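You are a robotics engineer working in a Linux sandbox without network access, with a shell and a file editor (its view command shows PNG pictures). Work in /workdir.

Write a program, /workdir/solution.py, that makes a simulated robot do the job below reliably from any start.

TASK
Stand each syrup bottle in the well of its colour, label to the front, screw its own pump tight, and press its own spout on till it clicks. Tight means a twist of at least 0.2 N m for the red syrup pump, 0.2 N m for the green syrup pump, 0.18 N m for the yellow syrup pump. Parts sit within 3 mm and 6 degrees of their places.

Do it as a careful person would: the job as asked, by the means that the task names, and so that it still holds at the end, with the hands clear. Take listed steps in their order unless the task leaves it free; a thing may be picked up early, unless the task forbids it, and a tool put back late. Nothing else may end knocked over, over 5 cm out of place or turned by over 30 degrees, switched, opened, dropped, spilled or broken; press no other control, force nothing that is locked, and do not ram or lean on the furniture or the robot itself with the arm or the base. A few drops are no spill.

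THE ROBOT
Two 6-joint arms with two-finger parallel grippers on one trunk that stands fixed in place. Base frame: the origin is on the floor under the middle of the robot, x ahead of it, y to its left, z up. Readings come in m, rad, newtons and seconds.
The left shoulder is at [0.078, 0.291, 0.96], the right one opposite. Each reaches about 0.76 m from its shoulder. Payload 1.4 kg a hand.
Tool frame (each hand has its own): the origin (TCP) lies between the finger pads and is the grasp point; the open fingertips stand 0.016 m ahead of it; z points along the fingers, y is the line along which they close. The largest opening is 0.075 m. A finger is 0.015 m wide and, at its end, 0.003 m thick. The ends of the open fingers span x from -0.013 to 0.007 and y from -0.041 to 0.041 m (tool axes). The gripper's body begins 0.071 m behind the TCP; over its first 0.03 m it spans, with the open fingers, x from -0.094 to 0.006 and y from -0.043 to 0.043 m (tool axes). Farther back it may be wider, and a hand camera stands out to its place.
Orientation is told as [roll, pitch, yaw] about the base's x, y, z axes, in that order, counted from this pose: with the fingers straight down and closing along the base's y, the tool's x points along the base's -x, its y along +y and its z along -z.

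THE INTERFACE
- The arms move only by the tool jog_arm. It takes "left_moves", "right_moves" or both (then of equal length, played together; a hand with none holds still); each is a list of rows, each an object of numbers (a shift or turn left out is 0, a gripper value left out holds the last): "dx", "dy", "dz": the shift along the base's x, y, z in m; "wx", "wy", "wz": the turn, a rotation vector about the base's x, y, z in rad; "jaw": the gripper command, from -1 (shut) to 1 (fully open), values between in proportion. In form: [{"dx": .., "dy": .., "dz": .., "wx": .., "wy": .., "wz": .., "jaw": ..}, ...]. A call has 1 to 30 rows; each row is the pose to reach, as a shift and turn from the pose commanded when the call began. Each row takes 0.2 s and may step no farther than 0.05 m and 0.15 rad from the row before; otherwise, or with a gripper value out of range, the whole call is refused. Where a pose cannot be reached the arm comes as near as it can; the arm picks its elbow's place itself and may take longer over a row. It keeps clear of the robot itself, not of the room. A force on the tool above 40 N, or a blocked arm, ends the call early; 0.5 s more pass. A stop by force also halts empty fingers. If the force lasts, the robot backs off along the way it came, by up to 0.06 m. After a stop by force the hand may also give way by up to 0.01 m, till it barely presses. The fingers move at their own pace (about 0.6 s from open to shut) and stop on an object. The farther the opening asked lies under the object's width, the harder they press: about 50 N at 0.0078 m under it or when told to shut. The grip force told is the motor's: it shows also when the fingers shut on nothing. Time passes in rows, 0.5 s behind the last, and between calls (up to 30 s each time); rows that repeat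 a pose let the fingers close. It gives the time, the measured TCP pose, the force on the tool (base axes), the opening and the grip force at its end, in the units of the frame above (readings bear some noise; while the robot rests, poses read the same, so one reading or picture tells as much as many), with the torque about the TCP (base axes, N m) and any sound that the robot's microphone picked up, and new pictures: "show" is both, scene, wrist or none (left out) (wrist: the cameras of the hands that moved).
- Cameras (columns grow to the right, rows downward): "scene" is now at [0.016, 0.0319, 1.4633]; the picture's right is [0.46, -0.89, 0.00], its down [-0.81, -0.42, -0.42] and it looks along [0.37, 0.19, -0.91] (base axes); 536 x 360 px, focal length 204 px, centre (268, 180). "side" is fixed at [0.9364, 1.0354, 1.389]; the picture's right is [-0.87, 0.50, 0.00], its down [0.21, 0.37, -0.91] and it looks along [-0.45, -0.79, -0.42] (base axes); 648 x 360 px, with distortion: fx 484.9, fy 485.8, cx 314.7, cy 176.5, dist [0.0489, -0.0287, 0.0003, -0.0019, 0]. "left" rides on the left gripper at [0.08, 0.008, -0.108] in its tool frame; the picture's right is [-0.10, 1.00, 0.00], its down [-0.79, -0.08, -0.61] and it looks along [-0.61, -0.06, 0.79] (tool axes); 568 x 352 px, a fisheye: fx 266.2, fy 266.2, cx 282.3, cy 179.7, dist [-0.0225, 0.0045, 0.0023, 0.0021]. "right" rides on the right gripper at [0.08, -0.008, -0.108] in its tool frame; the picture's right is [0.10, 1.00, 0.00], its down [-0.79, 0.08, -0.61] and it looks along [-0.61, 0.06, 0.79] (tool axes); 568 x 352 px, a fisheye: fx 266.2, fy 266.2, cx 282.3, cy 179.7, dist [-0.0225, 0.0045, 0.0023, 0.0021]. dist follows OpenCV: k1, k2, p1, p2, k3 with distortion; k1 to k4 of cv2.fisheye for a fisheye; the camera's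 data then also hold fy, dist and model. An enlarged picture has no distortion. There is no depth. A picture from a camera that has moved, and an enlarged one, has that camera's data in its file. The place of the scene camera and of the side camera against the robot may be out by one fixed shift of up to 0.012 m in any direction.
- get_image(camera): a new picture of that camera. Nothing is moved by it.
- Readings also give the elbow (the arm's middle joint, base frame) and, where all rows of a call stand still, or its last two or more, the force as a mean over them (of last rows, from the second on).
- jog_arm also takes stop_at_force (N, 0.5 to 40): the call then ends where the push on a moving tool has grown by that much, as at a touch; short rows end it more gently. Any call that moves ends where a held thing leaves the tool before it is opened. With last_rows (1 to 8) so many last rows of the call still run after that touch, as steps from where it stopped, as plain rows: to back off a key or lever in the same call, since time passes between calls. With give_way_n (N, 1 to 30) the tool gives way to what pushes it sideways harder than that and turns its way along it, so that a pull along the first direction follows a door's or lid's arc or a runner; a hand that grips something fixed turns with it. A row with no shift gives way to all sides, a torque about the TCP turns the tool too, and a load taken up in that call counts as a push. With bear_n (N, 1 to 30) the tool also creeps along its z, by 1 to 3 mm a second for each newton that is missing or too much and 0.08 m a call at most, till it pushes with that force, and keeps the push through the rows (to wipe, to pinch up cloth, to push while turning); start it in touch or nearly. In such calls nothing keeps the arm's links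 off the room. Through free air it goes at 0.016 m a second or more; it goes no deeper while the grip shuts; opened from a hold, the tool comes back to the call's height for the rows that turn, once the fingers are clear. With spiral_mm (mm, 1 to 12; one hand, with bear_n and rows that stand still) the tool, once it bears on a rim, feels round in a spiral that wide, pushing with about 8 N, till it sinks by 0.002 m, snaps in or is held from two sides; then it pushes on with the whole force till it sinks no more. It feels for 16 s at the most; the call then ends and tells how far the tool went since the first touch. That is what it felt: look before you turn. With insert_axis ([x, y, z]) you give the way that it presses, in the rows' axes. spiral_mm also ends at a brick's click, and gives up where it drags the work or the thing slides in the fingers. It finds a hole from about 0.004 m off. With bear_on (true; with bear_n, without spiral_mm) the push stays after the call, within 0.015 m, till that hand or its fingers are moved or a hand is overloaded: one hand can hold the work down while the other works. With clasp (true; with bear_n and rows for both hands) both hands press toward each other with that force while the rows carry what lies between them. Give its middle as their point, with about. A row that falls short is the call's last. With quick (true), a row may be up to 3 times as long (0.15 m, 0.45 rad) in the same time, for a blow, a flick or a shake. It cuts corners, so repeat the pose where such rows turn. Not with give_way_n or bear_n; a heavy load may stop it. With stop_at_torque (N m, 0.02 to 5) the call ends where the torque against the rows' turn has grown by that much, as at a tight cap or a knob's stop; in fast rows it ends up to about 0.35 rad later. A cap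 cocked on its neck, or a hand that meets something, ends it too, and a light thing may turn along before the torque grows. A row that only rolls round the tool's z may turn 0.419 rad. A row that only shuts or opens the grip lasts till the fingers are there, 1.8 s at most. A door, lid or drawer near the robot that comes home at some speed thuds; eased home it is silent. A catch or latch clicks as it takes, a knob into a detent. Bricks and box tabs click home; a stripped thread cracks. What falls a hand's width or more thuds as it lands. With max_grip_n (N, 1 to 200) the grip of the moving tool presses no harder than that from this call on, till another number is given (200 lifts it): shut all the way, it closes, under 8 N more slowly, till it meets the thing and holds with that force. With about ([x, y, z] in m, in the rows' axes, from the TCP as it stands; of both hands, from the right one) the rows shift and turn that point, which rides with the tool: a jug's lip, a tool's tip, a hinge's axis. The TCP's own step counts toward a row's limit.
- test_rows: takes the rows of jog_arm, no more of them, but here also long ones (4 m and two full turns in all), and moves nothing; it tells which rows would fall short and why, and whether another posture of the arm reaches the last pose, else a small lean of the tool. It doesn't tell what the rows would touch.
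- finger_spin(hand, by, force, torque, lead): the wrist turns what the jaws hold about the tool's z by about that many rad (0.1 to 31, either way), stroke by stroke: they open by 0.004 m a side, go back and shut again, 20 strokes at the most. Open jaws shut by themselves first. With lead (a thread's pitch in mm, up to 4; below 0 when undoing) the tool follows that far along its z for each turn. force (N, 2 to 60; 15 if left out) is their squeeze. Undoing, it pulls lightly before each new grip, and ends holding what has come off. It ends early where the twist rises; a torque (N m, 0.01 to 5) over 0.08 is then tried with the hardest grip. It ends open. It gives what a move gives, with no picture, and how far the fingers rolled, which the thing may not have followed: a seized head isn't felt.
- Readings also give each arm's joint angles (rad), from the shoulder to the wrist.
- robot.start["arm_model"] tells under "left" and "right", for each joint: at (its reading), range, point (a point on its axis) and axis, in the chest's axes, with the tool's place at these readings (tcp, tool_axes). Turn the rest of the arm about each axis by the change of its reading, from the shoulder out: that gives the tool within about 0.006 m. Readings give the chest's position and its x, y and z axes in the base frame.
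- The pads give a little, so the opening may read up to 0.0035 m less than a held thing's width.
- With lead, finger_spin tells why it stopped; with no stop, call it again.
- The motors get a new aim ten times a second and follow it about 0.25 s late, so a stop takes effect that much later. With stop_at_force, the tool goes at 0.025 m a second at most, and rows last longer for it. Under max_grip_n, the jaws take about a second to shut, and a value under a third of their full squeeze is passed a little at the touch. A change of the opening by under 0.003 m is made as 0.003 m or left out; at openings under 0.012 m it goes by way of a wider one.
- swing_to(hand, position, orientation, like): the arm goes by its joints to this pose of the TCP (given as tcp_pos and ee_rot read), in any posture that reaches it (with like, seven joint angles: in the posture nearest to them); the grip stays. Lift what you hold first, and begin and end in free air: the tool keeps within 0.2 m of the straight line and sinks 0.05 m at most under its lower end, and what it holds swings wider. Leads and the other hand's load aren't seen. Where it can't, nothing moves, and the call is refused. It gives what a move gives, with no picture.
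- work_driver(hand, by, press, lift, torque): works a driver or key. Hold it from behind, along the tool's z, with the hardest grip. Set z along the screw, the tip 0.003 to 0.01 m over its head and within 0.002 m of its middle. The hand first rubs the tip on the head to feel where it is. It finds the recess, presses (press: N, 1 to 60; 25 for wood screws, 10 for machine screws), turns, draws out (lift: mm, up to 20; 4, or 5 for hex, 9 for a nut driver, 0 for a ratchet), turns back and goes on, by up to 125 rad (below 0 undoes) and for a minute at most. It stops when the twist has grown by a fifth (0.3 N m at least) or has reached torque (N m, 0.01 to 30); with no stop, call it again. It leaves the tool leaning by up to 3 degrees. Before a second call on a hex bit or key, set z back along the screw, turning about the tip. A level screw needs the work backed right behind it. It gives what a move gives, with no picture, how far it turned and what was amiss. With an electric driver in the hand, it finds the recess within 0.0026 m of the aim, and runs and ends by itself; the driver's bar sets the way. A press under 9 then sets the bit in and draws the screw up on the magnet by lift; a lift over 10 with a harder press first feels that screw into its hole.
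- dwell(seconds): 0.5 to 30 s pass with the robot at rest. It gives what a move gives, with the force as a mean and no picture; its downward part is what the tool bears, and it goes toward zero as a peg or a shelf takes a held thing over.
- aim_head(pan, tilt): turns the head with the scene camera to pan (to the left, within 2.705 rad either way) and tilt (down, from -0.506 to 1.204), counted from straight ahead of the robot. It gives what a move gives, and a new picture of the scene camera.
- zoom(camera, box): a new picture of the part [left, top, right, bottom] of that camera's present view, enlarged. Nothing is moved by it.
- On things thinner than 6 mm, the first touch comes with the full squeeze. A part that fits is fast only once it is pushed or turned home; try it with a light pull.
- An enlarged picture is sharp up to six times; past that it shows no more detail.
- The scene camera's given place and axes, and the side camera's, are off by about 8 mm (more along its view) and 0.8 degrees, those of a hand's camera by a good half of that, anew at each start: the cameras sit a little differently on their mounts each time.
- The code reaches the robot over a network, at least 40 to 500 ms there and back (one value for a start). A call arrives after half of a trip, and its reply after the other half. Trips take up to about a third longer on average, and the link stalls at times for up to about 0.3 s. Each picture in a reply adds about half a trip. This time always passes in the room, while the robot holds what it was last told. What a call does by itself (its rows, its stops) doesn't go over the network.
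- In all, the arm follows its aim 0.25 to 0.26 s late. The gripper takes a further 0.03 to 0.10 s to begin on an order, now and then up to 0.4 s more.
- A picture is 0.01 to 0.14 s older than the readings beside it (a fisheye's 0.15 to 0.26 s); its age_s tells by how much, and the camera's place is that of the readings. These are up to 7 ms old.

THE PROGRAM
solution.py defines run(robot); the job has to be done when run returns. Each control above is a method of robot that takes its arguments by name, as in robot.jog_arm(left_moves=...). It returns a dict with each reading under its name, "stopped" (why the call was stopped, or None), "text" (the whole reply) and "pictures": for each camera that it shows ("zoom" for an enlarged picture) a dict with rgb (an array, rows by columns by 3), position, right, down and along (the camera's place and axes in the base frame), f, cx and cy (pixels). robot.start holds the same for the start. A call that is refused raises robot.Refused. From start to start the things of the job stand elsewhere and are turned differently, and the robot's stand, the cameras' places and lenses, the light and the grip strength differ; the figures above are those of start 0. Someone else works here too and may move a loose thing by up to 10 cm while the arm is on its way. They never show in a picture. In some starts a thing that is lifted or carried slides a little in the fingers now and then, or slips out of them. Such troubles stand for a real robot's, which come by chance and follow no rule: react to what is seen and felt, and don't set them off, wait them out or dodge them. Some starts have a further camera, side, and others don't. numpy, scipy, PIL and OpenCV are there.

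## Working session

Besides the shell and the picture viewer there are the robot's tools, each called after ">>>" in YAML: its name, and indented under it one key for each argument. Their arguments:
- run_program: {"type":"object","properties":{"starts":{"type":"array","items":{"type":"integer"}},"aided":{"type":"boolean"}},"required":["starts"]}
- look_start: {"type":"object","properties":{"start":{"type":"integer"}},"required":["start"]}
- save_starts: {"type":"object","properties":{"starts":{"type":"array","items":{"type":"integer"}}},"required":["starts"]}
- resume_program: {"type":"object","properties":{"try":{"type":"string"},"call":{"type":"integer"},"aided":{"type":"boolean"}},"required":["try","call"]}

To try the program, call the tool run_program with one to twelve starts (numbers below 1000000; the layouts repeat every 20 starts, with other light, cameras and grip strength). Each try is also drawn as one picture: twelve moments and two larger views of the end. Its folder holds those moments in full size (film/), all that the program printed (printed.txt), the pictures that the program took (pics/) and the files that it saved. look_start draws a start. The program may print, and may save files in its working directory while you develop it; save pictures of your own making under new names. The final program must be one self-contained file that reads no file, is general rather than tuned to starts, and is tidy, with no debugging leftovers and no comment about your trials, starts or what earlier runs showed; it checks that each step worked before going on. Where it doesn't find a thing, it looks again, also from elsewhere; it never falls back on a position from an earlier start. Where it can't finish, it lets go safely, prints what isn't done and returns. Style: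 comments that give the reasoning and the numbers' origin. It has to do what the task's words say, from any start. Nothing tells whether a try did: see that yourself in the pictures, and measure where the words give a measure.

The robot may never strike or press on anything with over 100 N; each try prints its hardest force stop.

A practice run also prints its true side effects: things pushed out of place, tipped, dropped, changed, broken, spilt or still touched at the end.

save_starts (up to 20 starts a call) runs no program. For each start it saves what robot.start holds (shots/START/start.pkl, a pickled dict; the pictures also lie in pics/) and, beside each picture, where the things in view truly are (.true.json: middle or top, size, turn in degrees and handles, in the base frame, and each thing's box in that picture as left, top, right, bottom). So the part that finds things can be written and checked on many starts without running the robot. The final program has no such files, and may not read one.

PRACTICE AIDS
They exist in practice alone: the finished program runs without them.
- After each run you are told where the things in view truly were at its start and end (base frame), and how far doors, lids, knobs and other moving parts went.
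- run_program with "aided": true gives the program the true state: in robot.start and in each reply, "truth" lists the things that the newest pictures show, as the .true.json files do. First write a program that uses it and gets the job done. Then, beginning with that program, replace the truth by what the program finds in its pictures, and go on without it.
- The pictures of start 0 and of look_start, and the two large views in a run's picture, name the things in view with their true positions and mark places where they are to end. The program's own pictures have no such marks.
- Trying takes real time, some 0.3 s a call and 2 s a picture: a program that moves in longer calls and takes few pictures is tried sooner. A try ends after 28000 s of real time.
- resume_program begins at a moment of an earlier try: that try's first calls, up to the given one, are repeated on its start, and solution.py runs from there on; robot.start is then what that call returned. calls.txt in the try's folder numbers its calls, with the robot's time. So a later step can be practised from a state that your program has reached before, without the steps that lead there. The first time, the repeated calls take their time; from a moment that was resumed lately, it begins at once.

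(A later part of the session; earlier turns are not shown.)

```bash
cd /workdir; cat src/d_arm.py src/e_things.py
```

```text
# ---------------------------------------------------------------- the arms

FINGERS_DOWN = np.diag([-1.0, 1.0, -1.0])
WIDEST = 75 * MM
# The joints' stiffness in N m per rad, from the torque readings while pressing on a firm top.
STIFFNESS = np.array([200, 320, 220, 30, 17, 7])
MOST_LAG = np.repeat([15 * MM, 3 * DEG], 3)
ROW = ("dx", "dy", "dz", "wx", "wy", "wz")


def angle_about(axis, start, end):
    """The turn about an axis that takes one direction nearest to another."""
    return np.arctan2(np.cross(start, end) @ axis,
                      (start * end).sum(-1) - (start @ axis) * (end @ axis))


class Joints:
    """An arm's chain: a turntable, three parallel hinges, and two wrist axes that cross."""

    def __init__(self, model, chest):
        real = np.any(model["axis"], axis=1)
        self.points = carry(chest, model["point"])[real]
        self.axes = unit(np.array(model["axis"])[real] @ chest[:3, :3].T)
        self.limits = (np.array(model["range"]) - np.array(model["at"])[:, None])[real]
        self.tool = chest @ frame(model["tcp"], squared(np.transpose(model["tool_axes"])))
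        last = self.axes[5]
        self.wrist = self.points[5] + last * ((self.points[4] - self.points[5]) @ last)

    def solve(self, poses):
        """For many tool poses, the joints' turns since the start and the reach that is left."""
        base, shoulder, elbow, knuckle = self.points[:4]
        table, hinge, _, _, fifth, sixth = self.axes
        moves = poses @ inverse(self.tool)
        wrist = each(moves[:, :3, :3], self.wrist) + moves[:, :3, 3]
        q1 = angle_about(table, self.wrist - base, wrist - base)
        back = turn(-q1[:, None] * table)
        wrist, axes = base + each(back, wrist - base), back @ moves[:, :3, :3]
        side = np.sign(np.cross(hinge, sixth) @ fifth)
        pitch = angle_about(hinge, fifth, side * np.cross(hinge, axes @ sixth))
        pitched = turn(pitch[:, None] * hinge)
        axes = pitched.transpose(0, 2, 1) @ axes
        q5 = angle_about(fifth, sixth, axes @ sixth)
        q6 = angle_about(sixth, fifth, turn(-q5[:, None] * fifth) @ axes @ fifth)
        span = wrist + pitched @ (knuckle - self.wrist) - shoulder
        upper, fore = elbow - shoulder, knuckle - elbow
        bend = angle_about(hinge, upper, fore)
        cosine = ((span ** 2).sum(1) - upper @ upper - fore @ fore) / (
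            2 * np.linalg.norm(upper) * np.linalg.norm(fore))
        q3 = np.sign(bend) * np.arccos(np.clip(cosine, -1, 1)) - bend
        q2 = angle_about(hinge, upper + turn(q3[:, None] * hinge) @ fore, span)
        return (np.c_[q1, q2, q3, wrap(pitch - q2 - q3), q5, q6],
                np.linalg.norm(upper) + np.linalg.norm(fore) - np.linalg.norm(span, axis=1))

    def room(self, poses):
        """For many tool poses, how far the joints stay from their limits; below 0 if out of reach."""
        angles, reach = self.solve(poses)
        room = np.minimum(angles - self.limits[:, 0], self.limits[:, 1] - angles).min(1)
        # A nearly straight elbow gains no more reach, so there 3 mm that are left count as a degree.
        return np.minimum(room, (reach - 8 * MM) / (3 * MM) * DEG)

    def jacobian(self, pose):
        """The tool's shift and turn for a turn of each joint."""
        moved, columns = np.eye(4), []
        for point, axis, angle in zip(self.points, self.axes, self.solve(pose[None])[0][0]):
            now = moved[:3, :3] @ axis
            columns.append(np.r_[np.cross(now, pose[:3, 3] - carry(moved, point)), now])
            moved = moved @ frame(point, turn(angle * axis)) @ frame(-point)
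        return np.transpose(columns)


class Arm:
    """One arm. Its true pose is its reading plus an error, which every look measures anew."""

    def __init__(self, robot, side):
        self.robot, self.side = robot, side
        start = robot.start
        chest = frame(start["chest position"], np.transpose(start["chest axes"]))
        self.joints = Joints(start["arm_model"][side], chest)
        self.base = self.joints.points[0]
        self.error = np.zeros(6)
        self.load = self.hold = None    # the thing in the fingers, and its pose in the tool's frame
        self.way = None                 # the load's way out of its seat, unless that is straight up
        self.at = None                  # the thing that the fingers are round, held or not
        self.sounds = []
        self.note(start)
        self.command, self.lag = self.reading, np.zeros(6)
        self.picture = start["pictures"].get(side) or robot.get_image(camera=side)["pictures"][side]
        # Where the camera is said to sit in the tool's frame, and where it is found to sit.
        self.mount = self.camera = inverse(self.reading) @ camera_of(self.picture)
        # The picture's far sides would stretch the rest of an enlargement out of all use.
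        height, width = self.picture["rgb"].shape[:2]
        self.field = np.array([[0.2 * width, 0], [0.8 * width, height]])

    def __str__(self):
        return f"the {self.side} arm"

    def note(self, reply):
        def value(name):
            return np.array(reply[f"{self.side}_{name}"])
        axes = Rotation.from_euler("xyz", value("ee_rot")).as_matrix() @ FINGERS_DOWN
        self.reading = frame(value("tcp_pos"), axes)
        self.opening = value("grip_width")
        self.force, self.torque = value("force"), value("ft_torque")
        self.sounds += [reply["heard"]] if reply.get("heard") else []

    @property
    def pose(self):
        return nudged(self.reading, self.error)

    @property
    def load_pose(self):
        return self.pose @ self.hold

    @property
    def slack(self):
        """The command under which the tool would stay where it is without pushing on anything."""
        return nudged(self.reading, self.lag)

    def locate(self, pose):
        self.error = offset(self.reading, pose)

    def room(self, poses):
        return self.joints.room(nudged(poses, -self.error))

    def balls(self, opening):
        """The room that the hand and its load take, if the fingers open at least this far."""
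        balls = hand_balls(max(self.opening, opening))
        if self.load:
            points = carry(self.hold, self.load.points[::5])
            balls = np.vstack([balls, np.c_[points, np.zeros(len(points))]])
        return balls

    def jog(self, commands, opening=None, **options):
        """Plays these commanded poses as rows; tells why it was stopped, if it was."""
        jaw = {} if opening is None else {"jaw": float(np.clip(2 * opening / WIDEST - 1, -1, 1))}
        for first in range(0, len(commands), 30):
            part = commands[first:first + 30]
            rows = [dict(zip(ROW, offset(self.command, pose).tolist()), **jaw) for pose in part]
            reply = self.robot.jog_arm(**{self.side + "_moves": rows}, **options)
            self.note(reply)
            stopped = reply["stopped"]
            # A stop takes the command back to where the tool has got.
            self.command = self.slack if stopped else part[-1]
            if self.load and (self.opening < KINDS[self.load.kind].width / 2
                              or "left the tool" in (stopped or "")):
                thing, self.load, self.way = self.load, None, None
                thing.put(None)
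                raise Setback(f"{thing} has slipped out of the fingers")
            if stopped:
                return stopped
        return None

    def follow(self, aims, pace, **options):
        """Commands these poses in turn, by about `pace` a row."""
        commands = between([self.command] + aims, pace, min(0.14, 5 * pace))
        # The arm goes on creeping for about a second after its last step.
        return self.jog(commands + commands[-1:] * 3, **options)

    def move(self, poses, pace=30 * MM, touching=False, **options):
        """Brings the tool through these true poses.

        Each move in free air measures how far the soft joints lag, and later moves allow for it.
        """
        if not touching and self.room(np.array(poses)).min() < -DEG:
            raise Setback(f"{self} does not reach far enough")
        stopped = self.follow([nudged(pose, self.lag - self.error) for pose in poses], pace, **options)
        if not touching:
            # A part of the lag is chance, so only a part of each change is taken over.
            self.lag += 0.7 * (offset(self.reading, self.command) - self.lag)
            self.lag = np.clip(self.lag, -MOST_LAG, MOST_LAG)
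        return stopped

    def shift(self, by, pace, **options):
        """Moves without a turn, which leaves the wrist's play where it is: the surest small move."""
        return self.follow([frame(by) @ self.command], pace, **options)

    def push(self, slack, force):
        """Pushes straight down with about this force, from the command that pushes with none.

        A command that only went down would also push forward, as the joints give unequally.
        """
        jacobian = self.joints.jacobian(self.reading)
        return self.follow([nudged(slack, jacobian @ (-force * jacobian[2] / STIFFNESS))], 1.5 * MM)

    def settle(self, pose, within):
        """Comes to rest at a pose close by, in spite of the joints' friction."""
        for _ in range(4):
            miss = pose[:3, 3] - self.pose[:3, 3]
            if np.linalg.norm(miss) < within:
                break
            self.shift(0.7 * miss, 1 * MM)

    def grip(self, opening, **options):
        self.jog([self.command] * 3, opening, **options)

    def pixels(self, pose, spots):
        """Where the hand's camera shows these points when the tool has this pose."""
        rays = carry(inverse(pose @ self.camera), spots)
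        sideways = np.linalg.norm(rays[:, :2], axis=1, keepdims=True) + 1e-9
        # In a fisheye the distance from the centre goes with the angle.
        pixels = rays[:, :2] / sideways * np.arctan2(sideways, rays[:, 2:]) * self.picture["f"]
        return pixels + (self.picture["cx"], self.picture["cy"])

    def sees(self, pose, spots):
        """The share of these points that lies well within the field, when the tool has this pose."""
        pixels = self.pixels(pose, spots)
        return ((pixels > self.field[0] + 20) & (pixels < self.field[1] - 20)).all(1).mean()

    def view(self, spots, margin):
        """An enlarged picture of these points and of `margin` around them, the fingers masked."""
        pixels = self.pixels(self.pose, spots)
        distance = np.linalg.norm(spots - (self.pose @ self.camera)[:3, 3], axis=1).mean()
        spare = margin / distance * self.picture["f"]
        low = np.clip(pixels.min(0) - spare, self.field[0], self.field[1] - 60)
        high = np.clip(pixels.max(0) + spare, low + 60, self.field[1])
        view = enlarged(self.robot, self.side, low, high)
        self.reading = view.eye @ inverse(self.mount)
        view.eye = self.pose @ self.camera
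        view.hide(finger_shape(self.opening), inverse(self.camera))
        return view
# ---------------------------------------------------------------- the things and the room they take

# How each kind is handled: its width between the pads, the pads' height on it, how far it must
# rise to come clear of a seat, and in degrees how far it may sway on that way, and the hand's
# headings, tilts and sideways leans on it.
Kind = namedtuple("Kind", "width pads lift sways headings tilts leans")
KINDS = {
    "bottle": Kind(BOTTLE_WIDTH, 72 * MM, 45 * MM, (0,), range(0, 360, 90), (10, 20, 30, 40), (0,)),
    "pump": Kind(COLLAR_WIDTH, 12 * MM, 118 * MM, range(0, 30, 5), range(0, 360, 15),
                 range(15, 55, 5), (0,)),
    # The nozzle has to pass between the fingers. A hand that leans can take a spout from close
    # beside the rack; the light spout then squares itself to the pads.
    "spout": Kind(HEAD_WIDTH, 17 * MM, 25 * MM, (0,), (-40, -20, 0, 20, 40, 145, 160, 180, 200, 215),
                  (0, 10, 20, 30, 40), (0, -5, 5, -10, 10)),
}
PAD = np.array([1, 0, 10]) * MM     # where the fingers touch a thing, in the tool's frame
GAP = 16 * MM                       # how much wider than a thing the fingers come to it

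Column = namedtuple("Column", "middle axes half radius top")


class Thing:
    """A part, the thing that it sits in or on, if any, and its pose, if that is known."""

    def __init__(self, kind, colour=None):
        self.kind, self.colour = kind, colour
        self.seat = self.local = None
        self.fast = False       # whether it is home: in its well, tight, or clicked
        self.plain = False      # whether it is a bottle whose label has yet to be found
        self.failed_ways = []   # the grips with which taking it has gone wrong

    def __str__(self):
        return f"the {self.colour} {self.kind}" if self.colour else f"the {self.kind}"

    def put(self, pose, seat=None):
        self.seat, self.local = seat, inverse(seat.pose) @ pose if seat else pose

    @property
    def known(self):
        return all(thing.local is not None for thing in [self] + self.supports())

    @property
    def pose(self):
        return self.seat.pose @ self.local if self.seat else self.local

    @property
    def shape(self):
        if self.kind == "bottle":
            return [p for p in bottle_shape(self.colour, whole=self.seat is None)
                    if not (self.plain and p.paint == self.colour)]
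        if self.kind == "pump":
            return pump_shape(self.colour, whole=self.seat is None)
        if self.kind == "spout":
            return spout_shape(self.colour)
        return {"stand": stand_shape, "rack": rack_shape}[self.kind]()

    @property
    def points(self):
        return np.vstack([p.points for p in self.shape])

    @property
    def spots(self):
        return carry(self.pose, self.points)

    @property
    def middle(self):
        return self.spots.mean(0)

    def supports(self):
        return [self.seat] + self.seat.supports() if self.seat else []

    @property
    def base(self):
        return ([self] + self.supports())[-1]

    def columns(self):
        """Each solid piece as a rounded column, from its top down to the table."""
        for p in self.shape:
            if p.paint not in LINES and np.ptp(p.points[:, 2]) > 0 and p.facing is None:
                points = carry(self.pose, p.points)
                plan = np.float32(points[:, :2] / MM)
                middle, size, angle = cv2.minAreaRect(plan)
                corners = size[0] * size[1] - cv2.contourArea(cv2.convexHull(plan))
                radius = min(np.sqrt(max(corners, 0) / (4 - np.pi)), min(size) / 2)
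                yield Column(np.array(middle) * MM, turn(angle * DEG * UP)[:2, :2],
                             np.array(size) / 2 * MM, radius * MM, points[:, 2].max())


def spots_of(things):
    """Points that are spread evenly over these things' outlines, as seen from above the robot."""
    return np.vstack([carry(thing.pose, outline(thing.shape, carry(inverse(thing.pose), 1.2 * UP),
                                                8 * MM)[0]) for thing in things])


def hand_balls(opening):
    """The hand as balls (x, y, z, radius) in the tool's frame.

    Those far from the TCP are padded by some 5 mm, which a turn of 2 degrees makes there.
    """
    balls = [(x, y, z, 15) for x in (-84, -57, -31, -4) for y in (-33, 0, 33) for z in (-81, -105)]
    balls += [(-10, 0, -65, 12), (45, 0, -115, 24), (80, -6, -108, 25), (80, 6, -108, 25)]
    for z, thick, xs in ((15, 3, (4, -5)), (2, 6, (3, -16)), (-11, 9, (1, -13, -27)),
                         (-30, 17, (-3, -22, -40)), (-50, 26, (-8, -30, -52))):
        balls += [(x, side * (opening / MM + thick) / 2, z, thick / 2)
                  for x in xs for side in (-1, 1)]
    return np.array(balls) * MM


def gaps(columns, poses, balls):
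    """For each pose and column, the least gap to the balls; 0.05 m stands for any wider one."""
    result = np.full((len(poses), len(columns)), 0.05)
    spots = balls[:, :3] @ poses[:, :3, :3].transpose(0, 2, 1) + poses[:, None, :3, 3]
    low, high = (spots - balls[:, 3:]).min(1), (spots + balls[:, 3:]).max(1)
    for k, column in enumerate(columns):
        reach = abs(column.axes) @ column.half + 0.05
        near = ((low < np.r_[column.middle + reach, column.top + 0.05]).all(1)
                & (high[:, :2] > column.middle - reach).all(1))
        out = abs((spots[near, :, :2] - column.middle) @ column.axes) - column.half + column.radius
        aside = np.hypot(*np.maximum(out, 0).transpose(2, 0, 1)) - column.radius
        above = spots[near, :, 2] - column.top
        gap = np.where((aside > 0) & (above > 0), np.hypot(aside, above), np.maximum(aside, above))
        result[near, k] = np.minimum((gap - balls[:, 3]).min(1, initial=1), 0.05)
    return result
```

```bash
cd /workdir; cat src/f_plan.py src/g_bench.py
```

```text
# ---------------------------------------------------------------- planning

LOOK_BACK = 90 * MM     # the hand comes to a thing, and leaves it, over this length of its own z
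STRAIGHT = 30 * MM      # a thing leaves its seat straight up for at least this far
LEAST_GAP = 2 * MM
WIDE_GAP = 40 * MM      # kept where the hand has not looked yet: the readings may be out by 25 mm
LEAST_ROOM = 5 * DEG
RELAY_COST = 6          # what one more setting down is worth, against the costs of `strain`

Leg = namedtuple("Leg", "arm grip rest way")


class Rest(namedtuple("Rest", "local seat cost", defaults=[0.0])):
    """A place for a thing: a pose against its seat or, without a seat, in the base frame."""

    @property
    def pose(self):
        return self.seat.pose @ self.local if self.seat else self.local


def hand_axes(azimuth, tilt):
    """The hand facing along the azimuth, its fingers tilted that way from straight down."""
    return turn(azimuth * UP) @ turn([0, -tilt, 0]) @ FINGERS_DOWN


def azimuth_of(hand):
    return np.arctan2(-hand[0, 1], hand[1, 1])


def bearing(arm, pose):
    """The azimuth at which the arm points straight out to this pose."""
    out = pose[:2, 3] - arm.base[:2]
    return np.arctan2(out[1], out[0])


def grip_on(kind, azimuth, tilt, lean=0.0):
    """The tool's pose in the frame of the thing that it grips."""
    axes = turn(lean * heading(azimuth)) @ hand_axes(azimuth, tilt)
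    return frame(KINDS[kind].pads * UP, axes) @ frame(-PAD)


def backed(poses, distance):
    return poses @ frame([0, 0, -distance])


def drawn_out(arm, poses, pivots, height, sway):
    """Poses after a rise along an axis through the pivots that leans toward the arm's base."""
    leans = turn(sway * np.cross(UP, unit((arm.base - pivots) * [1, 1, 0])))
    drawn = poses.copy()
    drawn[..., :3, :3] = leans @ poses[..., :3, :3]
    drawn[..., :3, 3] = pivots + each(leans, poses[..., :3, 3] - pivots + height * UP)
    return drawn


def stretch(arm, hands):
    """How awkward these tool poses are for the arm and for its camera."""
    room = arm.room(hands)
    # Near 25 degrees of tilt the camera sees a thing best, from the side and from above.
    tilt = np.arccos(np.clip(-hands[:, 2, 2], -1, 1))
    return np.where(room < LEAST_ROOM, np.inf,
                    3 * np.exp(-abs(room - LEAST_ROOM) / (5 * DEG)) + (tilt / (20 * DEG) - 1.25) ** 2)


def lifting(arm, hands, kind):
    """For each of a kind's sways, how awkward it is to lift such a thing from these tool poses."""
    return np.array([stretch(arm, drawn_out(arm, hands, hands[:, :3, 3], kind.lift, sway * DEG))
                     + sway / 20 for sway in kind.sways])


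def strain(arm, hands, kind, columns, lift=True):
    """How awkward it is to come to each of these tool poses; infinite where it can't be done."""
    cost = stretch(arm, hands)
    near = np.flatnonzero(np.isfinite(cost))
    if len(near):
        hands = hands[near]
        stations = [hands, backed(hands, LOOK_BACK / 2), backed(hands, LOOK_BACK)]
        reaches = [stretch(arm, poses) for poses in stations]
        if lift:
            reaches += [stretch(arm, raised(hands, STRAIGHT)), lifting(arm, hands, kind).min(0)]
        balls = hand_balls(kind.width + GAP)
        gap = np.min([gaps(columns, poses, balls) for poses in stations], axis=0)
        crowding = 3 * np.exp((LEAST_GAP - gap) / (6 * MM)).sum(1)
        cost[near] = np.where(gap.min(1) < LEAST_GAP, np.inf, np.max(reaches, axis=0) + crowding)
    return cost


def way_out(arm, pose, pivot):
    """Tells the load's pose at any height on its way out of a seat, or into it.

    An arm can't lift a pump straight up by its tube's length from a far place. Once the thick
    body is out, the pump may lean, as long as the tube passes through the middle of the hole.
    """
    kind = KINDS[arm.load.kind]
    sway = kind.sways[lifting(arm, (pose @ inverse(arm.hold))[None], kind).argmin()] * DEG
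    return lambda height: drawn_out(arm, pose, pivot, height,
                                    sway * ramp(height, STRAIGHT, 100 * MM))


def next_leg(arms, thing, goals, rests, columns):
    """The next carry on the cheapest way to one of the goals, with up to two rests between.

    A rest lets the other arm take the thing over, or the same arm take it from another side.
    """
    kind = KINDS[thing.kind]
    ways = list(itertools.product(kind.headings, kind.tilts))
    grips = np.array([[grip_on(thing.kind, *np.radians([*way, lean])) for way in ways]
                      for lean in kind.leans])

    def costs(places, choices=grips[0], hands=arms):
        """Indexed by place, and by arm and way together."""
        poses = (np.array([place.pose for place in places])[:, None] @ choices).reshape(-1, 4, 4)
        return np.hstack([strain(arm, poses, kind, columns)
                          .reshape(len(places), -1) for arm in hands])

    holders = [arm for arm in arms if arm.load is thing]
    if holders:
        held = inverse(holders[0].hold)
    else:
        leaning = np.vstack([costs([thing], choices) + abs(lean) / 4
                             for lean, choices in zip(kind.leans, grips)])
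        taking = leaning.min(0)
        np.add.at(taking, thing.failed_ways, 3)

    def first_carry(places, placing):
        return costs(places, held[None], holders) if holders else taking + placing

    ending = costs(goals)
    if thing.kind == "bottle":
        # Bare glass gives too faint an outline to tell a slide by, so the camera should face the label.
        ending += np.tile([(azimuth != 0) * RELAY_COST for azimuth, _ in ways], len(arms))
    places, total = goals, first_carry(goals, ending)
    if rests and total.min() > RELAY_COST:
        resting, onward = costs(rests), ending
        tolls = RELAY_COST + np.array([[rest.cost] for rest in rests])
        for _ in range(2):
            remaining = tolls + (resting + onward.min(0)).min(1, keepdims=True)
            onward = np.vstack([ending, resting + remaining])
        places, total = goals + rests, np.vstack([total, first_carry(rests, resting) + remaining])
    if not np.isfinite(total.min()):
        raise Setback(f"no arm can take {thing} to its place")
    place, way = np.unravel_index(total.argmin(), total.shape)
    if holders:
        return Leg(holders[0], held, places[place], None)
    grip = grips[leaning[:, way].argmin(), way % len(ways)]
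    return Leg(arms[way // len(ways)], grip, places[place], way)


def best_stroke(arms, pump, columns):
    """The arm, the tilt and the first and last azimuth for strokes that turn a pump clockwise."""
    options = []
    for arm, tilt in itertools.product(arms, np.radians(range(15, 50, 5))):
        azimuths = bearing(arm, pump.pose) + np.radians(range(120, -125, -5))
        hands = frame(pump.pose[:3, 3]) @ np.array([grip_on("pump", a, tilt) for a in azimuths])
        cost = strain(arm, hands, KINDS["pump"], columns, lift=False)
        # Over more than 80 degrees the arm's errors change enough to tug at the bottle.
        for steps in (16, 12, 9, 6, 4):
            options += [(cost[k:k + steps + 1].max() + 32 / steps, arm, tilt, *azimuths[[k, k + steps]])
                        for k in range(len(cost) - steps)]
    cost, *stroke = min(options, key=lambda option: option[0])
    if not np.isfinite(cost):
        raise Setback(f"no arm has room to turn {pump}")
    return stroke


def route(arm, goal, columns, balls):
    """A way through free air: up, across and down, as low and as straight as is clear."""
    ends = arm.pose, goal

    def facing(pose):
        """The hand's azimuth, counted from the arm's own so that it never wraps round."""
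        return bearing(arm, pose) + wrap(azimuth_of(pose) - bearing(arm, pose))

    def via(pose, height, inward):
        return frame(max(height - pose[2, 3], 0) * UP - inward * heading(bearing(arm, pose))) @ pose

    swung = facing(goal) - facing(ends[0])
    end_gaps = gaps(columns, np.array(ends), balls)
    least_room = min(arm.room(np.array(ends)).min() - DEG, 2 * DEG)
    best, best_cost = None, np.inf
    for rise, inward in itertools.product(np.arange(-0.12, 0.22, 0.02), np.arange(0, 0.13, 0.04)):
        height = max(pose[2, 3] for pose in ends) + rise
        first, last = (via(pose, height, inward) for pose in ends)
        halves = [nudged(pose, np.r_[0, 0, 0, sign * swung / 2 * UP])
                  for pose, sign in ((first, 1), (last, -1))]
        path = [ends[0], first, nudged(halves[0], offset(*halves) / 2), last, goal]
        length = sum(apart(a, b)[0] for a, b in zip(path, path[1:]))
        if length > best_cost:
            continue
        poses = np.array(between(path, 10 * MM, 4 * DEG))
        gap = gaps(columns, poses, balls)
        # A column that is near at either end has to be left behind little by little.
        away = np.linalg.norm(poses[:, None, :3, 3] - np.array(ends)[:, :3, 3], axis=2)
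        wanted = np.minimum((end_gaps + 0.2 * away[..., None]).min(1) - MM, WIDE_GAP)
        cost = length + np.max(wanted - gap, initial=0) / (10 * MM)
        clear = (gap > np.minimum(end_gaps.min(0) - 4 * MM, 10 * MM)).all()
        if clear and cost < best_cost and arm.room(poses).min() > least_room:
            best, best_cost = path[1:], cost
    if best is None:
        raise Setback(f"{arm} has no free way")
    return best
# ---------------------------------------------------------------- finding the things

WORK_AREA = np.array([[0.27, -0.45], [0.70, 0.62]])     # where the arms can work on the table
# The merit from which a thing counts as found: midway between that of true and of chance fits.
FOUND = {"stand": 0.55, "rack": 0.6, "pump": 0.6, "bottle": 0.48, "spout": 0.62}
LEVELS = {"stand": STAND_TOP, "rack": RACK_TOP, "bottle": TRAY, "spout": TRAY}


def central(views, spot):
    """The view that shows a point nearest to its middle."""
    return min(views, key=lambda view: np.linalg.norm(view.pixels(spot) - view.size / 2))


def marks(thing):
    """The patches of colour by which a thing is looked for, and where they lie on it."""
    if thing.kind == "stand":
        return [(colour, [-36 * MM, well(colour)[1, 3], 0]) for colour in COLOURS]
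    if thing.kind == "rack":
        return [(colour, hole[:3, 3] + 14 * MM * UP) for colour in COLOURS for hole in holes()]
    return [(thing.colour, np.array({"bottle": (-24, 0, 60), "spout": (-4, 0, 16)}[thing.kind]) * MM)]


class Bench:
    """The things of the job, and what pictures tell of their places."""

    def __init__(self):
        self.stand, self.rack = Thing("stand"), Thing("rack")
        # The surest ones come first, so that their colours don't mislead the search for the rest.
        self.parts = {(kind, colour): Thing(kind, colour)
                      for kind in ("pump", "bottle", "spout") for colour in COLOURS}
        self.things = [self.stand, self.rack, *self.parts.values()]
        self.extent = None      # the hull of the things as first found, which is surely all table

    @property
    def standing(self):
        """The things whose places are known, which leaves out one that is carried."""
        return [thing for thing in self.things if thing.known]

    def columns(self, but=None):
        return [column for thing in self.standing if thing is not but for column in thing.columns()]

    def group(self, base, but=None):
        return [base] + [thing for thing in self.standing
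                         if base in thing.supports() and but not in [thing] + thing.supports()]

    def free_holes(self, pump):
        taken = [other.pose for other in self.group(self.rack, pump)[1:]]
        return [hole for hole in holes()
                if all(apart(self.rack.pose @ hole, pose)[0] > PITCH / 2 for pose in taken)]

    def fit(self, view, group, free, tries=3000):
        """Fits things as one body, less what other things hide of them."""
        thing, eye = group[0], view.eye[:3, 3]
        distance = np.linalg.norm(thing.middle - eye)
        shape = []
        for other in self.standing:
            pose = inverse(thing.pose) @ other.pose
            if other in group:
                shape += placed(other.shape, pose, rise=3 * len(other.supports()))
            elif other not in thing.supports() and (
                    thing in other.supports() or other is not self.stand
                    and np.linalg.norm(other.middle - eye) < distance):
                shape += placed(other.shape, pose, "cover", 20)
        return view.find(shape, inverse(view.eye) @ thing.pose, free, tries)

    def try_out(self, views, thing, rests, yaw, across):
        """Puts a thing where it fits best, near one of these places; tells whether it fits there."""
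        best, best_rest = NO_FIT, None
        for rest in rests:
            thing.put(rest.pose, rest.seat)
            view, middle = central(views, thing.middle), thing.points.mean(0)
            free = freedom(1 * DEG, yaw * (thing.kind != "pump"), across, across, middle)
            fit = self.fit(view, self.group(thing), free)
            if fit.shown > 0.5 and fit.merit > max(best.merit, FOUND[thing.kind]):
                # A camera tells a direction well and a distance badly, but the height is known.
                spot = view.spot(view.project(carry(fit.pose, middle)), thing.middle[2])
                pose = upright(spot, yaw_of(view.eye @ fit.pose)) @ frame(-middle)
                best, best_rest = fit, rest if rest.seat else Rest(pose, None)
        thing.put(*(best_rest.pose, best_rest.seat) if best_rest else [None])
        return thing.known

    def guesses(self, views, thing):
        """The few places where patches of colour that are not accounted for look most like a thing."""
        taken = [p for other in self.standing for p in placed(other.shape, other.pose)
                 if p.paint in COLOURS + ("wood",)]
        chance = np.random.default_rng(0).normal(size=(200, 6))
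        scored = []
        for view, (paint, mark) in itertools.product(views, marks(thing)):
            twists = chance @ freedom(0, 5 * DEG, 3 * MM, 0, mark).T
            for pixel in view.blobs(paint, view.without(taken, inverse(view.eye), 3 * MM)):
                spot = view.spot(pixel, LEVELS[thing.kind] + mark[2])
                if (np.clip(spot[:2], *WORK_AREA) == spot[:2]).all() and central(views, spot) is view:
                    poses = [upright(spot, yaw * DEG) @ frame(-np.array(mark))
                             for yaw in range(0, 180 if thing is self.rack else 360, 15)]
                    scores = np.array([view.contrast(thing.shape, inverse(view.eye) @ pose, twists, 3 * MM)
                                       for pose in poses])
                    scored += [(scores[k].max(), twisted(poses[k], twists[scores[k].argmax()]))
                               for k in np.argsort(-scores.max(1))[:3]]
        return [Rest(pose, None) for _, pose in sorted(scored, key=lambda item: -item[0])[:9]]

    def glass_guesses(self, views, bottle):
        """The few free places where edges look most like a bottle that shows no label."""
        cell, scored = 80 * MM, []
        steps = np.arange(-cell / 2, cell / 2, 4 * MM)
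        shifts = box(steps, steps, (0,))
        for spot in box(*(np.arange(low + cell / 2, high, cell) for low, high in WORK_AREA.T), (TRAY,)):
            view = central(views, spot)
            for pose in (upright(spot, yaw * DEG) for yaw in range(0, 90, 15)):
                twists = np.c_[0 * shifts, shifts @ pose[:3, :3]]
                scores = view.contrast(bottle.shape, inverse(view.eye) @ pose, twists, 3 * MM)
                scored.append((scores.max(), twisted(pose, twists[scores.argmax()])))
        poses = np.array([pose for _, pose in sorted(scored, key=lambda item: -item[0])])
        free = gaps(self.columns(), poses, np.array([[0, 0, 24, 15]]) * MM).min(1, initial=1) > 0
        return [Rest(pose, None) for pose in poses[free][:9]]

    def find_label(self, views, bottle):
        """Takes the label to be on the side that shows its colour, or else on the one least seen."""
        def evidence(pose, view):
            spots = carry(pose, box((-24,), (-12, 0, 12), (42, 50, 70, 78)) * MM)
            pixels = view.pixels(spots)[None]
            facing = max(unit(spots.mean(0) - view.eye[:3, 3]) @ pose[:3, 0], 0)
            return facing * np.mean(view.shows(pixels) * (sample(view.maps[bottle.colour], pixels) - 0.2))

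        sides = [bottle.pose @ upright((0, 0, 0), yaw * DEG) for yaw in range(0, 360, 90)]
        bottle.put(max(sides, key=lambda pose: sum(evidence(pose, view) for view in views)))

    def seats(self, thing):
        """The seats in which a part may be without having been put there."""
        if thing.kind == "pump":
            bottle = self.parts["bottle", thing.colour]
            return ([Rest(hole, self.rack) for hole in (self.free_holes(thing) if self.rack.known else [])]
                    + [Rest(frame(PUMP_LOOSE * UP), bottle)] * bottle.fast)
        return []

    def track(self, views, thing):
        return self.try_out(views, thing, [Rest(thing.pose, None)], 3 * DEG, 9 * MM)

    def seek(self, views, thing, rests=()):
        rests = [*rests, *self.seats(thing), *(self.guesses(views, thing) if thing.kind in LEVELS else [])]
        return self.try_out(views, thing, rests, 5 * DEG, 5 * MM)

    def free_spots(self, views):
        """Places where a loose thing can stand: plain table or plain tray for 40 mm around."""
        cell = 5 * MM
        xs, ys = np.meshgrid(*(np.arange(*ends, cell) for ends in WORK_AREA.T))
        things = [p for thing in self.standing for p in placed(thing.shape, thing.pose)]
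        rests = []
        for paint, height in (("grey", TABLE), ("pink", TRAY)):
            spots = np.dstack([xs, ys, np.full(xs.shape, height)])
            plain = np.zeros(xs.shape, bool)
            for view in views:
                ground = view.without(things, inverse(view.eye), 3 * MM) * view.maps[paint]
                pixels = view.pixels(spots)
                plain |= view.shows(pixels) & (sample(ground, pixels) > 0.5)
            room = cv2.distanceTransform(np.uint8(plain), cv2.DIST_L2, 5) * cell
            for spot, radius in zip(spots[::5, ::5].reshape(-1, 3), room[::5, ::5].ravel()):
                if radius > 40 * MM and cv2.pointPolygonTest(self.extent, spot[:2].tolist(), False) > 0:
                    rests.append(Rest(frame(spot), None, 3 * np.exp((40 * MM - radius) / (10 * MM))))
        return rests
```

```bash
cd /workdir; cat src/h_hands.py src/i_skills.py
```

```text
# ---------------------------------------------------------------- looking, taking and carrying

GOOD = 0.4      # the share of an outline that must lie on edges in a hand's picture
SQUEEZE = 45    # N


class Lost(Setback):
    """A thing is not where it was thought to be."""

    def __init__(self, thing):
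        super().__init__(f"{thing} is not where it was")
        self.thing = thing


class Hands:
    """Both arms at work among the things. One works at a time, while the other is parked."""

    def __init__(self, robot, bench):
        self.bench = bench
        self.arms = [Arm(robot, side) for side in ("left", "right")]
        self.doubted = None     # a thing that seemed to have moved at the last first look

    def travel(self, arm, goal, pace=30 * MM, **options):
        path = route(arm, goal, self.bench.columns(), arm.balls(options.get("opening", 0)))
        if arm.move(path, pace, **options):
            raise Setback(f"{arm} has met something on its way")

    def park(self, arm):
        """Takes an arm out of the head's view; a load stays upright and low over the table."""
        side = np.sign(arm.base[1])
        homes = np.array([frame([0.22, 0.5 * side, 1.0], hand_axes(40 * DEG * side, 15 * DEG))])
        if arm.load:
            kept = upright((0, 0, 0), -azimuth_of(inverse(arm.hold))) @ inverse(arm.hold)
            homes = np.array([frame([0.38, 0.33 * side, z], kept[:3, :3])
                              for z in np.arange(0.88, 1.04, 0.025)])
        gap = gaps(self.bench.columns(), homes, arm.balls(0)).min(1, initial=1)
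        home = homes[np.minimum(gap, WIDE_GAP).argmax()]
        if apart(arm.pose, home)[0] > 0.05:
            self.travel(arm, home, 45 * MM)

    def lift(self, arm):
        """Draws the load clear of its seat."""
        start = arm.load_pose
        way = arm.way or (lambda height: raised(start, height))
        poses = [way(height) for height in np.linspace(0, KINDS[arm.load.kind].lift, 7)]
        poses = [pose for pose in poses[:-1] if pose[2, 3] > start[2, 3]] + poses[-1:]
        arm.move([pose @ inverse(arm.hold) for pose in poses], 10 * MM, touching=True)
        arm.load.seat = arm.way = None

    def back_off(self, arm):
        """Gets clear of whatever the hand or its load is at."""
        if arm.load:
            if arm.load.seat:
                self.lift(arm)
        elif arm.at:
            arm.grip(KINDS[arm.at.kind].width + GAP)
            arm.at = None
            arm.move([backed(arm.pose, LOOK_BACK)], 15 * MM, touching=True)

    def calibrate(self, arm):
        """Finds how the hand's camera sits, from where it sees its own fingers."""
        arm.move([frame([0.34, 0.28 * np.sign(arm.base[1]), 0.99], hand_axes(0, 5 * DEG))])
        free = freedom(0.4 * DEG, 0.4 * DEG, 4 * MM, 4 * MM, arm.camera[:3, 3])
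        poses = []
        for opening in (60 * MM, 40 * MM):
            arm.grip(opening)
            shape = finger_shape(arm.opening)
            view = arm.view(carry(arm.pose, np.vstack([p.points for p in shape[::2]])), 14 * MM)
            view.open[:] = 1
            fit = view.find(shape, inverse(arm.camera), free)
            poses += [fit.pose] * int(fit.score > GOOD)
        if poses:
            arm.camera = inverse(nudged(poses[0], offset(poses[0], poses[-1]) / 2))

    def check_load(self, arm, view):
        """Measures how the load lies in the fingers."""
        load, expected = arm.load, inverse(arm.camera) @ arm.hold
        azimuth = azimuth_of(inverse(arm.hold))
        # Against a thing of its own colour the load has no edges to go by.
        shape = load.shape + [p for other in self.bench.standing for p in placed(
            [p for p in other.shape if p.paint == load.colour and other.kind == "pump"],
            inverse(arm.load_pose) @ other.pose, "cover", 20)]

        def fit(pose, swung, slid):
            """Between flat pads a thing can slide and swing, but hardly shift or lean sideways."""
            yaw = {"bottle": DEG, "pump": 0, "spout": 3 * DEG}[load.kind]
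            return view.find(shape, pose, freedom((0.6 * DEG, swung), yaw, (slid, 0.6 * MM), slid,
                                                  KINDS[load.kind].pads * UP, azimuth))

        # A seat holds a thin tube or stem upright. Bare glass is too faint to be given much rein.
        swung = 0.5 * DEG if load.seat and load.kind != "bottle" else 2.5 * DEG
        bare = load.kind == "bottle" and abs(azimuth) > 45 * DEG
        best = fit(expected, 0.7 * DEG, 1 * MM) if bare else fit(expected, swung, 2.5 * MM)
        if best.score < 0.75:
            slid = max((fit(expected @ frame(z * MM * UP), 2 * swung, 3.5 * MM)
                        for z in (-14, -7, 0, 7)), key=lambda other: other.merit)
            # Among so many more poses, one may fit a little better by chance.
            if slid.merit > best.merit + 0.05 * (1 + bare):
                best = slid
        if best.score < (GOOD / 2 if bare else GOOD):
            raise Setback(f"{load} is not seen in the fingers")
        arm.hold = arm.camera @ best.pose

    def picture(self, arm, things, margin):
        """A view of these things and of the load, which is measured and then masked."""
        spots = [thing.spots for thing in things]
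        spots += [carry(arm.load_pose, arm.load.points)] if arm.load else []
        view = arm.view(np.vstack(spots), margin)
        if arm.load:
            self.check_load(arm, view)
            view.hide(arm.load.shape, inverse(arm.camera) @ arm.hold, 2 * MM)
        return view

    def sight(self, arm, group, margin, lean, yaw, across, height, tries):
        """Locates the hand against a group of things; gives the pose at which it seemed to be."""
        view, guide = self.picture(arm, group, margin), group[0]
        middle = carry(inverse(guide.pose), np.mean([thing.middle for thing in group], axis=0))
        free = freedom(lean, yaw * (guide.kind != "pump"), across, height, middle)
        fit = self.bench.fit(view, group, free, tries)
        if fit.score < GOOD:
            raise Lost(guide)
        arm.locate(guide.pose @ inverse(fit.pose) @ inverse(arm.camera))
        return view.eye @ fit.pose

    def first_look(self, arm, thing):
        """After a long way the reading may be out by 25 mm and 6 degrees, and the head by as much."""
        base, error = thing.base, arm.error
        wider = 1.8 if self.doubted is base else 1
        doubted, self.doubted = self.doubted, base
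        seen = self.sight(arm, self.bench.group(base), wider * 40 * MM, 2.5 * DEG, 4 * DEG,
                          wider * 12 * MM, 8 * MM, int(wider * 15000))
        # A greater jump may mean that the thing has been moved against the others.
        if doubted is not base and apart(seen, base.pose)[0] > 45 * MM:
            arm.error = error
            raise Lost(base)
        self.doubted = None

    def look(self, arm, thing, but=None):
        """Measures where the hand is against a thing, after a short way."""
        # The stand or the rack tells the hand's turn best; a thing in it has a little play.
        group = self.bench.group(thing.base, but)
        if not thing.seat or arm.sees(arm.pose, spots_of(group)) > 0.15:
            self.sight(arm, group, 22 * MM, 1.2 * DEG, 2 * DEG, 5 * MM, 5 * MM, 6000)
        if thing.seat:
            return self.sight(arm, [thing], 14 * MM, 0.3 * DEG, 2 * DEG, 1 * MM, 2.5 * MM, 3000)
        return thing.pose

    def inspect(self, arm, thing):
        """Measures how a thing sits in its seat, against the rest of the stand."""
        seen = self.look(arm, thing, but=thing)
        hand = inverse(thing.pose) @ arm.pose
        thing.put(level(seen), thing.seat)
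        arm.locate(thing.pose @ hand)

    def draw_near(self, arm, thing, pose, spot, **options):
        """Brings the hand to a pose by a thing, and locates it there.

        The first look is taken from where the hand's error can do no harm and much is in view,
        the second from as near as the spot that matters is in view.
        """
        shifts = np.array([up * UP - back * heading(azimuth_of(pose))
                           for back in np.arange(0, 0.2, 0.02) for up in np.arange(-0.06, 0.13, 0.02)
                           if back > -up - 0.01])
        poses = np.array([frame(shift) @ pose for shift in shifts])
        length = np.linalg.norm(shifts, axis=1)
        gap = gaps(self.bench.columns(), poses, arm.balls(options.get("opening", 0))).min(1)
        spots = spots_of(self.bench.group(thing.base))
        share = np.array([arm.sees(there, spots) for there in poses])
        cost = (length / 0.1 + 100 * (arm.room(poses) < 2 * DEG)
                + [10 * (1 - arm.sees(there, spot[None])) for there in poses])
        far = np.argmin(cost + np.maximum(WIDE_GAP - gap, 0) / (8 * MM) - 3 * share
                        + 20 * np.maximum(0.4 - share, 0))
        near = np.argmin(cost + np.maximum(min(gap[length.argmin()], 10 * MM) - gap, 0) / MM
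                         + 20 * np.maximum(0.25 - share, 0))
        self.travel(arm, poses[far], **options)
        self.first_look(arm, thing)
        self.travel(arm, poses[near], 15 * MM)
        self.look(arm, thing)
        if length[near] > MM:
            self.travel(arm, pose, 8 * MM)

    def approach(self, arm, thing, grip):
        """Brings the open fingers to either side of a thing."""
        def hand(distance):
            return backed(thing.pose @ grip, distance)

        self.draw_near(arm, thing, hand(LOOK_BACK), thing.middle, opening=KINDS[thing.kind].width + GAP)
        arm.at = thing
        arm.move([hand(LOOK_BACK / 2)], 15 * MM)
        self.look(arm, thing)
        if arm.move([hand(0)], 10 * MM, stop_at_force=12):
            raise Lost(thing)
        self.look(arm, thing)
        arm.settle(hand(0), 1.5 * MM)

    def clasp(self, arm, thing):
        arm.grip(0, max_grip_n=SQUEEZE)
        if abs(arm.opening - KINDS[thing.kind].width) > 4 * MM:
            raise Setback(f"the fingers have missed {thing}")

    def take(self, arm, thing, grip):
        self.approach(arm, thing, grip)
        hold = inverse(arm.pose) @ thing.pose
        self.clasp(arm, thing)
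        # The pads centre the thing and square it to themselves.
        pads = KINDS[thing.kind].pads * UP
        hold = frame(carry(hold, pads) * [1, 0, 1],
                     swing(hold[:3, 2], hold[:3, 2] * [1, 0, 1]) @ hold[:3, :3]) @ frame(-pads)
        arm.load, arm.hold = thing, hold
        thing.put(None)

    def pick_up(self, arm, thing, grip):
        self.take(arm, thing, grip)
        arm.way = way_out(arm, arm.load_pose, arm.load_pose[:3, 3])
        self.lift(arm)
        self.picture(arm, [], 18 * MM)

    def let_go(self, arm, pose, seat=None):
        arm.load.put(pose, seat)
        arm.at, arm.load, arm.way = arm.load, None, None
        self.back_off(arm)
# ---------------------------------------------------------------- putting things in their places

# The pumps need 0.2 N m, the joints' friction may add 0.15 to the reading, and at about 0.9
# the stand begins to turn on the table.
TWIST = 0.55


def set_down(hands, arm, rest):
    """Stands the load on the table or a tray, whose height it finds by touch."""
    stand = hands.bench.stand
    hover = raised(rest.pose, 40 * MM) @ inverse(arm.hold)
    hands.travel(arm, backed(hover, LOOK_BACK / 2))
    if arm.sees(arm.pose, stand.spots) > 0.4:
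        hands.first_look(arm, stand)
    else:
        hands.picture(arm, [], 18 * MM)
    hands.travel(arm, raised(rest.pose, 25 * MM) @ inverse(arm.hold), 10 * MM)
    # Friction in the joints may feign one touch, but not two at the same height.
    for _ in range(6):
        height = arm.load_pose[2, 3]
        if not arm.shift((rest.pose[2, 3] - 30 * MM - height) * UP, 1.5 * MM, stop_at_force=6):
            break
        if height - arm.load_pose[2, 3] < 1.5 * MM:
            place = [*arm.load_pose[:2, 3], rest.pose[2, 3]]
            return hands.let_go(arm, upright(place, yaw_of(arm.load_pose)))
    raise Setback(f"{arm.load} finds nothing to stand on")


def into_well(hands, arm, rest):
    """Lowers a bottle into its well, one corner first.

    The well leaves less than 1 mm of play, which the arm can't hit. A leaning bottle's lowest
    corner goes in with room to spare; it is drawn into the well's corner, and there set upright.
    """
    bottle, stand = arm.load, rest.seat

    def hand(corner, lean, inset, depth):
        """The lowest corner lies `inset` mm inside the well's corner and `depth` mm under its rim."""
        foot = corner * BOTTLE_WIDTH / 2
        leaning = turn(lean * DEG * unit(np.cross(UP, corner)))
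        return (rest.pose @ frame(foot - corner * inset * MM + (WELL_DEPTH - depth * MM) * UP, leaning)
                @ frame(-foot) @ inverse(arm.hold))

    def ease(corner):
        poses = np.array([hand(corner, 13, -3, 6), hand(corner, 13, 15, -28)])
        gap = gaps(hands.bench.columns(), poses, hand_balls(arm.opening)).min()
        # A corner on the camera's side keeps the hand's tilt from growing.
        return (min(arm.room(poses).min() / (10 * DEG), gap / (10 * MM), 1)
                - 0.1 * corner @ heading(azimuth_of(inverse(arm.hold))))

    corners = sorted(box((-1, 1), (-1, 1), (0,)), key=ease, reverse=True)
    corners = corners[:1] + [corner for corner in corners[1:] if ease(corner) > 0.3]
    hands.draw_near(arm, stand, hand(corners[0], 13, 15, -28), raised(rest.pose, WELL_DEPTH)[:3, 3])
    for corner in (corners * 3)[:3]:
        for station in ((13, 15, -22), (13, 15, -10), (13, 8.5, -3)):
            arm.move([hand(corner, *station)], 3 * MM)
            hands.look(arm, stand)
        bottle.seat = stand
        # At 13 degrees, the two corners beside the lowest are in from a depth of 8 mm on.
        for stages in ([(13, 3.5, 1), (13, -4, 7)], [(13, -4, 13)], [(6, -4, 18)], [(0, 0, 24)],
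                       [(0, 0, 33)]):
            if arm.move([hand(corner, *stage) for stage in stages], 1.5 * MM, True, stop_at_force=12):
                break
        hands.look(arm, stand)
        if arm.load_pose[2, 3] - rest.pose[2, 3] < 8 * MM:
            break
        hands.lift(arm)
    else:
        raise Setback(f"{bottle} has caught on its well")
    hands.let_go(arm, rest.pose, stand)
    hands.inspect(arm, bottle)
    if apart(bottle.pose, rest.pose)[0] > 3 * MM:
        raise Setback(f"{bottle} does not stand on the floor of its well")
    bottle.put(rest.pose, stand)
    bottle.fast = True


def into_hole(hands, arm, rest):
    """Threads a pump's tube into a bottle or the rack, and lets the collar come to rest."""
    pump, seat = arm.load, rest.seat
    mouth = BOTTLE_HEIGHT - PUMP_LOOSE if seat.kind == "bottle" else 0
    spot = raised(rest.pose, mouth)[:3, 3]
    way = way_out(arm, rest.pose, spot)

    def hand(height):
        return way(height) @ inverse(arm.hold)

    hands.draw_near(arm, seat, hand(mouth + TUBE_LENGTH + 22 * MM), spot)
    arm.move([hand(mouth + TUBE_LENGTH + 8 * MM)], 3 * MM)
    if arm.sees(arm.pose, spot[None]):
        hands.look(arm, seat)
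    arm.settle(hand(mouth + TUBE_LENGTH + 8 * MM), 2.5 * MM)
    pump.seat, arm.way = seat, way
    # The pump's thick body enters from 30 mm on.
    for heights in ((85, 65), (50, 35), (20,)):
        if arm.move([hand(height * MM) for height in heights], 5 * MM, stop_at_force=8):
            raise Setback(f"{pump} has met something on its way into {seat}")
        hands.look(arm, seat)
    # The collar goes over the neck from 6 mm on, if it is within 2 mm of the middle.
    for _ in range(4):
        for height in (13 * MM, 8.5 * MM):
            arm.shift(way(height)[:3, 3] - arm.load_pose[:3, 3], 2 * MM)
            hands.look(arm, seat)
        arm.shift(0.5 * (rest.pose[:3, 3] - arm.load_pose[:3, 3]) * [1, 1, 0] - 13 * MM * UP,
                  1 * MM, stop_at_force=8)
        hands.look(arm, seat)
        if arm.load_pose[2, 3] - rest.pose[2, 3] < 3.5 * MM:
            return hands.let_go(arm, rest.pose, seat)
        arm.move([hand(20 * MM)], 3 * MM)
        hands.look(arm, seat)
    raise Setback(f"{pump} has caught on {seat}")


def tighten(hands, pump):
    """Screws a pump down stroke by stroke, until it is low enough and bears the twist."""
    arm, tilt, first, last = best_stroke(hands.arms, pump, hands.bench.columns(pump))

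    def hand(azimuth, down=0.0):
        return frame(pump.pose[:3, 3] - down * UP) @ grip_on("pump", azimuth, tilt)

    def now():
        return first + wrap(azimuth_of(arm.pose) - first)

    def sweep(end, step, down=0.0, **options):
        azimuths = np.linspace(now(), end, int(abs(end - now()) / step) + 2)[1:]
        return arm.move([hand(azimuth, down) for azimuth in azimuths], 25 * MM, **options)

    def regrip(azimuth):
        arm.grip(COLLAR_WIDTH + GAP)
        sweep(azimuth, 7 * DEG)
        hands.inspect(arm, pump)
        arm.settle(hand(azimuth), 1.5 * MM)

    def twist_home():
        """Each 1.5 degrees past the thread's end wind the soft wrist up by about 0.18 N m."""
        for azimuth in np.arange(now(), last - 3 * DEG, -1.5 * DEG)[1:12]:
            arm.move([hand(azimuth, 1.5 * MM)], touching=True)
            if arm.torque[2] > TWIST:
                return True
        return False

    hands.approach(arm, pump, inverse(pump.pose) @ hand(first))
    # The thread takes three turns, and up to one more to catch.
    for stroke in range(int(5 * 2 * np.pi / (first - last))):
        hands.clasp(arm, pump)
        # A light push keeps the collar on the thread, which sinks by 0.7 mm a stroke at most.
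        bears = sweep(last, 3.2 * DEG, 1.5 * MM, touching=True, stop_at_torque=0.25) and twist_home()
        regrip(first)
        if bears and pump.local[2, 3] < PUMP_TIGHT + 2 * MM:
            pump.local[:3, 3], pump.fast = PUMP_TIGHT * UP, True
            return hands.back_off(arm)
        if bears:
            # Stiff while still high, it is cross-threaded: turned back, it can catch anew.
            for _ in range(stroke + 2):
                regrip(last)
                hands.clasp(arm, pump)
                sweep(first, 3.2 * DEG, touching=True)
            raise Setback(f"{pump} has jammed on its thread")
    raise Setback(f"{pump} does not come tight")


def onto_stem(hands, arm, rest):
    """Sets a spout on its stem and presses it home. It finds the stem from 1.5 mm off at most."""
    spout, pump = arm.load, rest.seat

    def hand(height):
        return raised(rest.pose, height) @ inverse(arm.hold)

    def lower(height, pace):
        arm.shift(raised(rest.pose, height)[:3, 3] - arm.load_pose[:3, 3], pace)

    def miss():
        return offset(rest.pose, arm.load_pose)

    hands.draw_near(arm, pump, hand(40 * MM), rest.pose[:3, 3])
    spout.seat = pump
    for _ in range(6):
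        arm.move([hand(28 * MM)], 3 * MM)
        hands.look(arm, pump)
        # The stem's tip stands 9.7 mm over the spout's place.
        for height in (19 * MM, 12.5 * MM):
            lower(height, 2 * MM)
            hands.look(arm, pump)
        if np.linalg.norm(miss()[3:]) > 3 * DEG:
            continue
        lower(5 * MM, 1 * MM)
        arm.push(arm.command, 8)
        hands.look(arm, pump)
        if miss()[2] < 4 * MM:
            break
    else:
        raise Setback(f"{spout} does not find its stem")
    press_home(hands, arm, rest)


def press_home(hands, arm, rest):
    """Presses a spout, which sits about 1 mm high on its stem, until it clicks."""
    spout, slack, arm.sounds = arm.load, arm.slack, []
    for force in range(10, 35, 4):
        arm.push(slack, force)
        if "snap" in arm.sounds or arm.force[2] > 33:
            break
    # Without some push left, the hand would spring back and lift the bottle by the spout.
    arm.push(slack, 4)
    spout.fast = "snap" in arm.sounds
    hands.let_go(arm, rest.pose, rest.seat)
    hands.inspect(arm, spout)
    if not spout.fast:
        raise Setback(f"{spout} does not click")
    distance, angle = apart(spout.pose, rest.pose)
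    if distance > 3 * MM or angle > 6 * DEG:
        print(f"{spout} has clicked, but seems {distance / MM:.0f} mm and {angle / DEG:.0f} degrees off")
```

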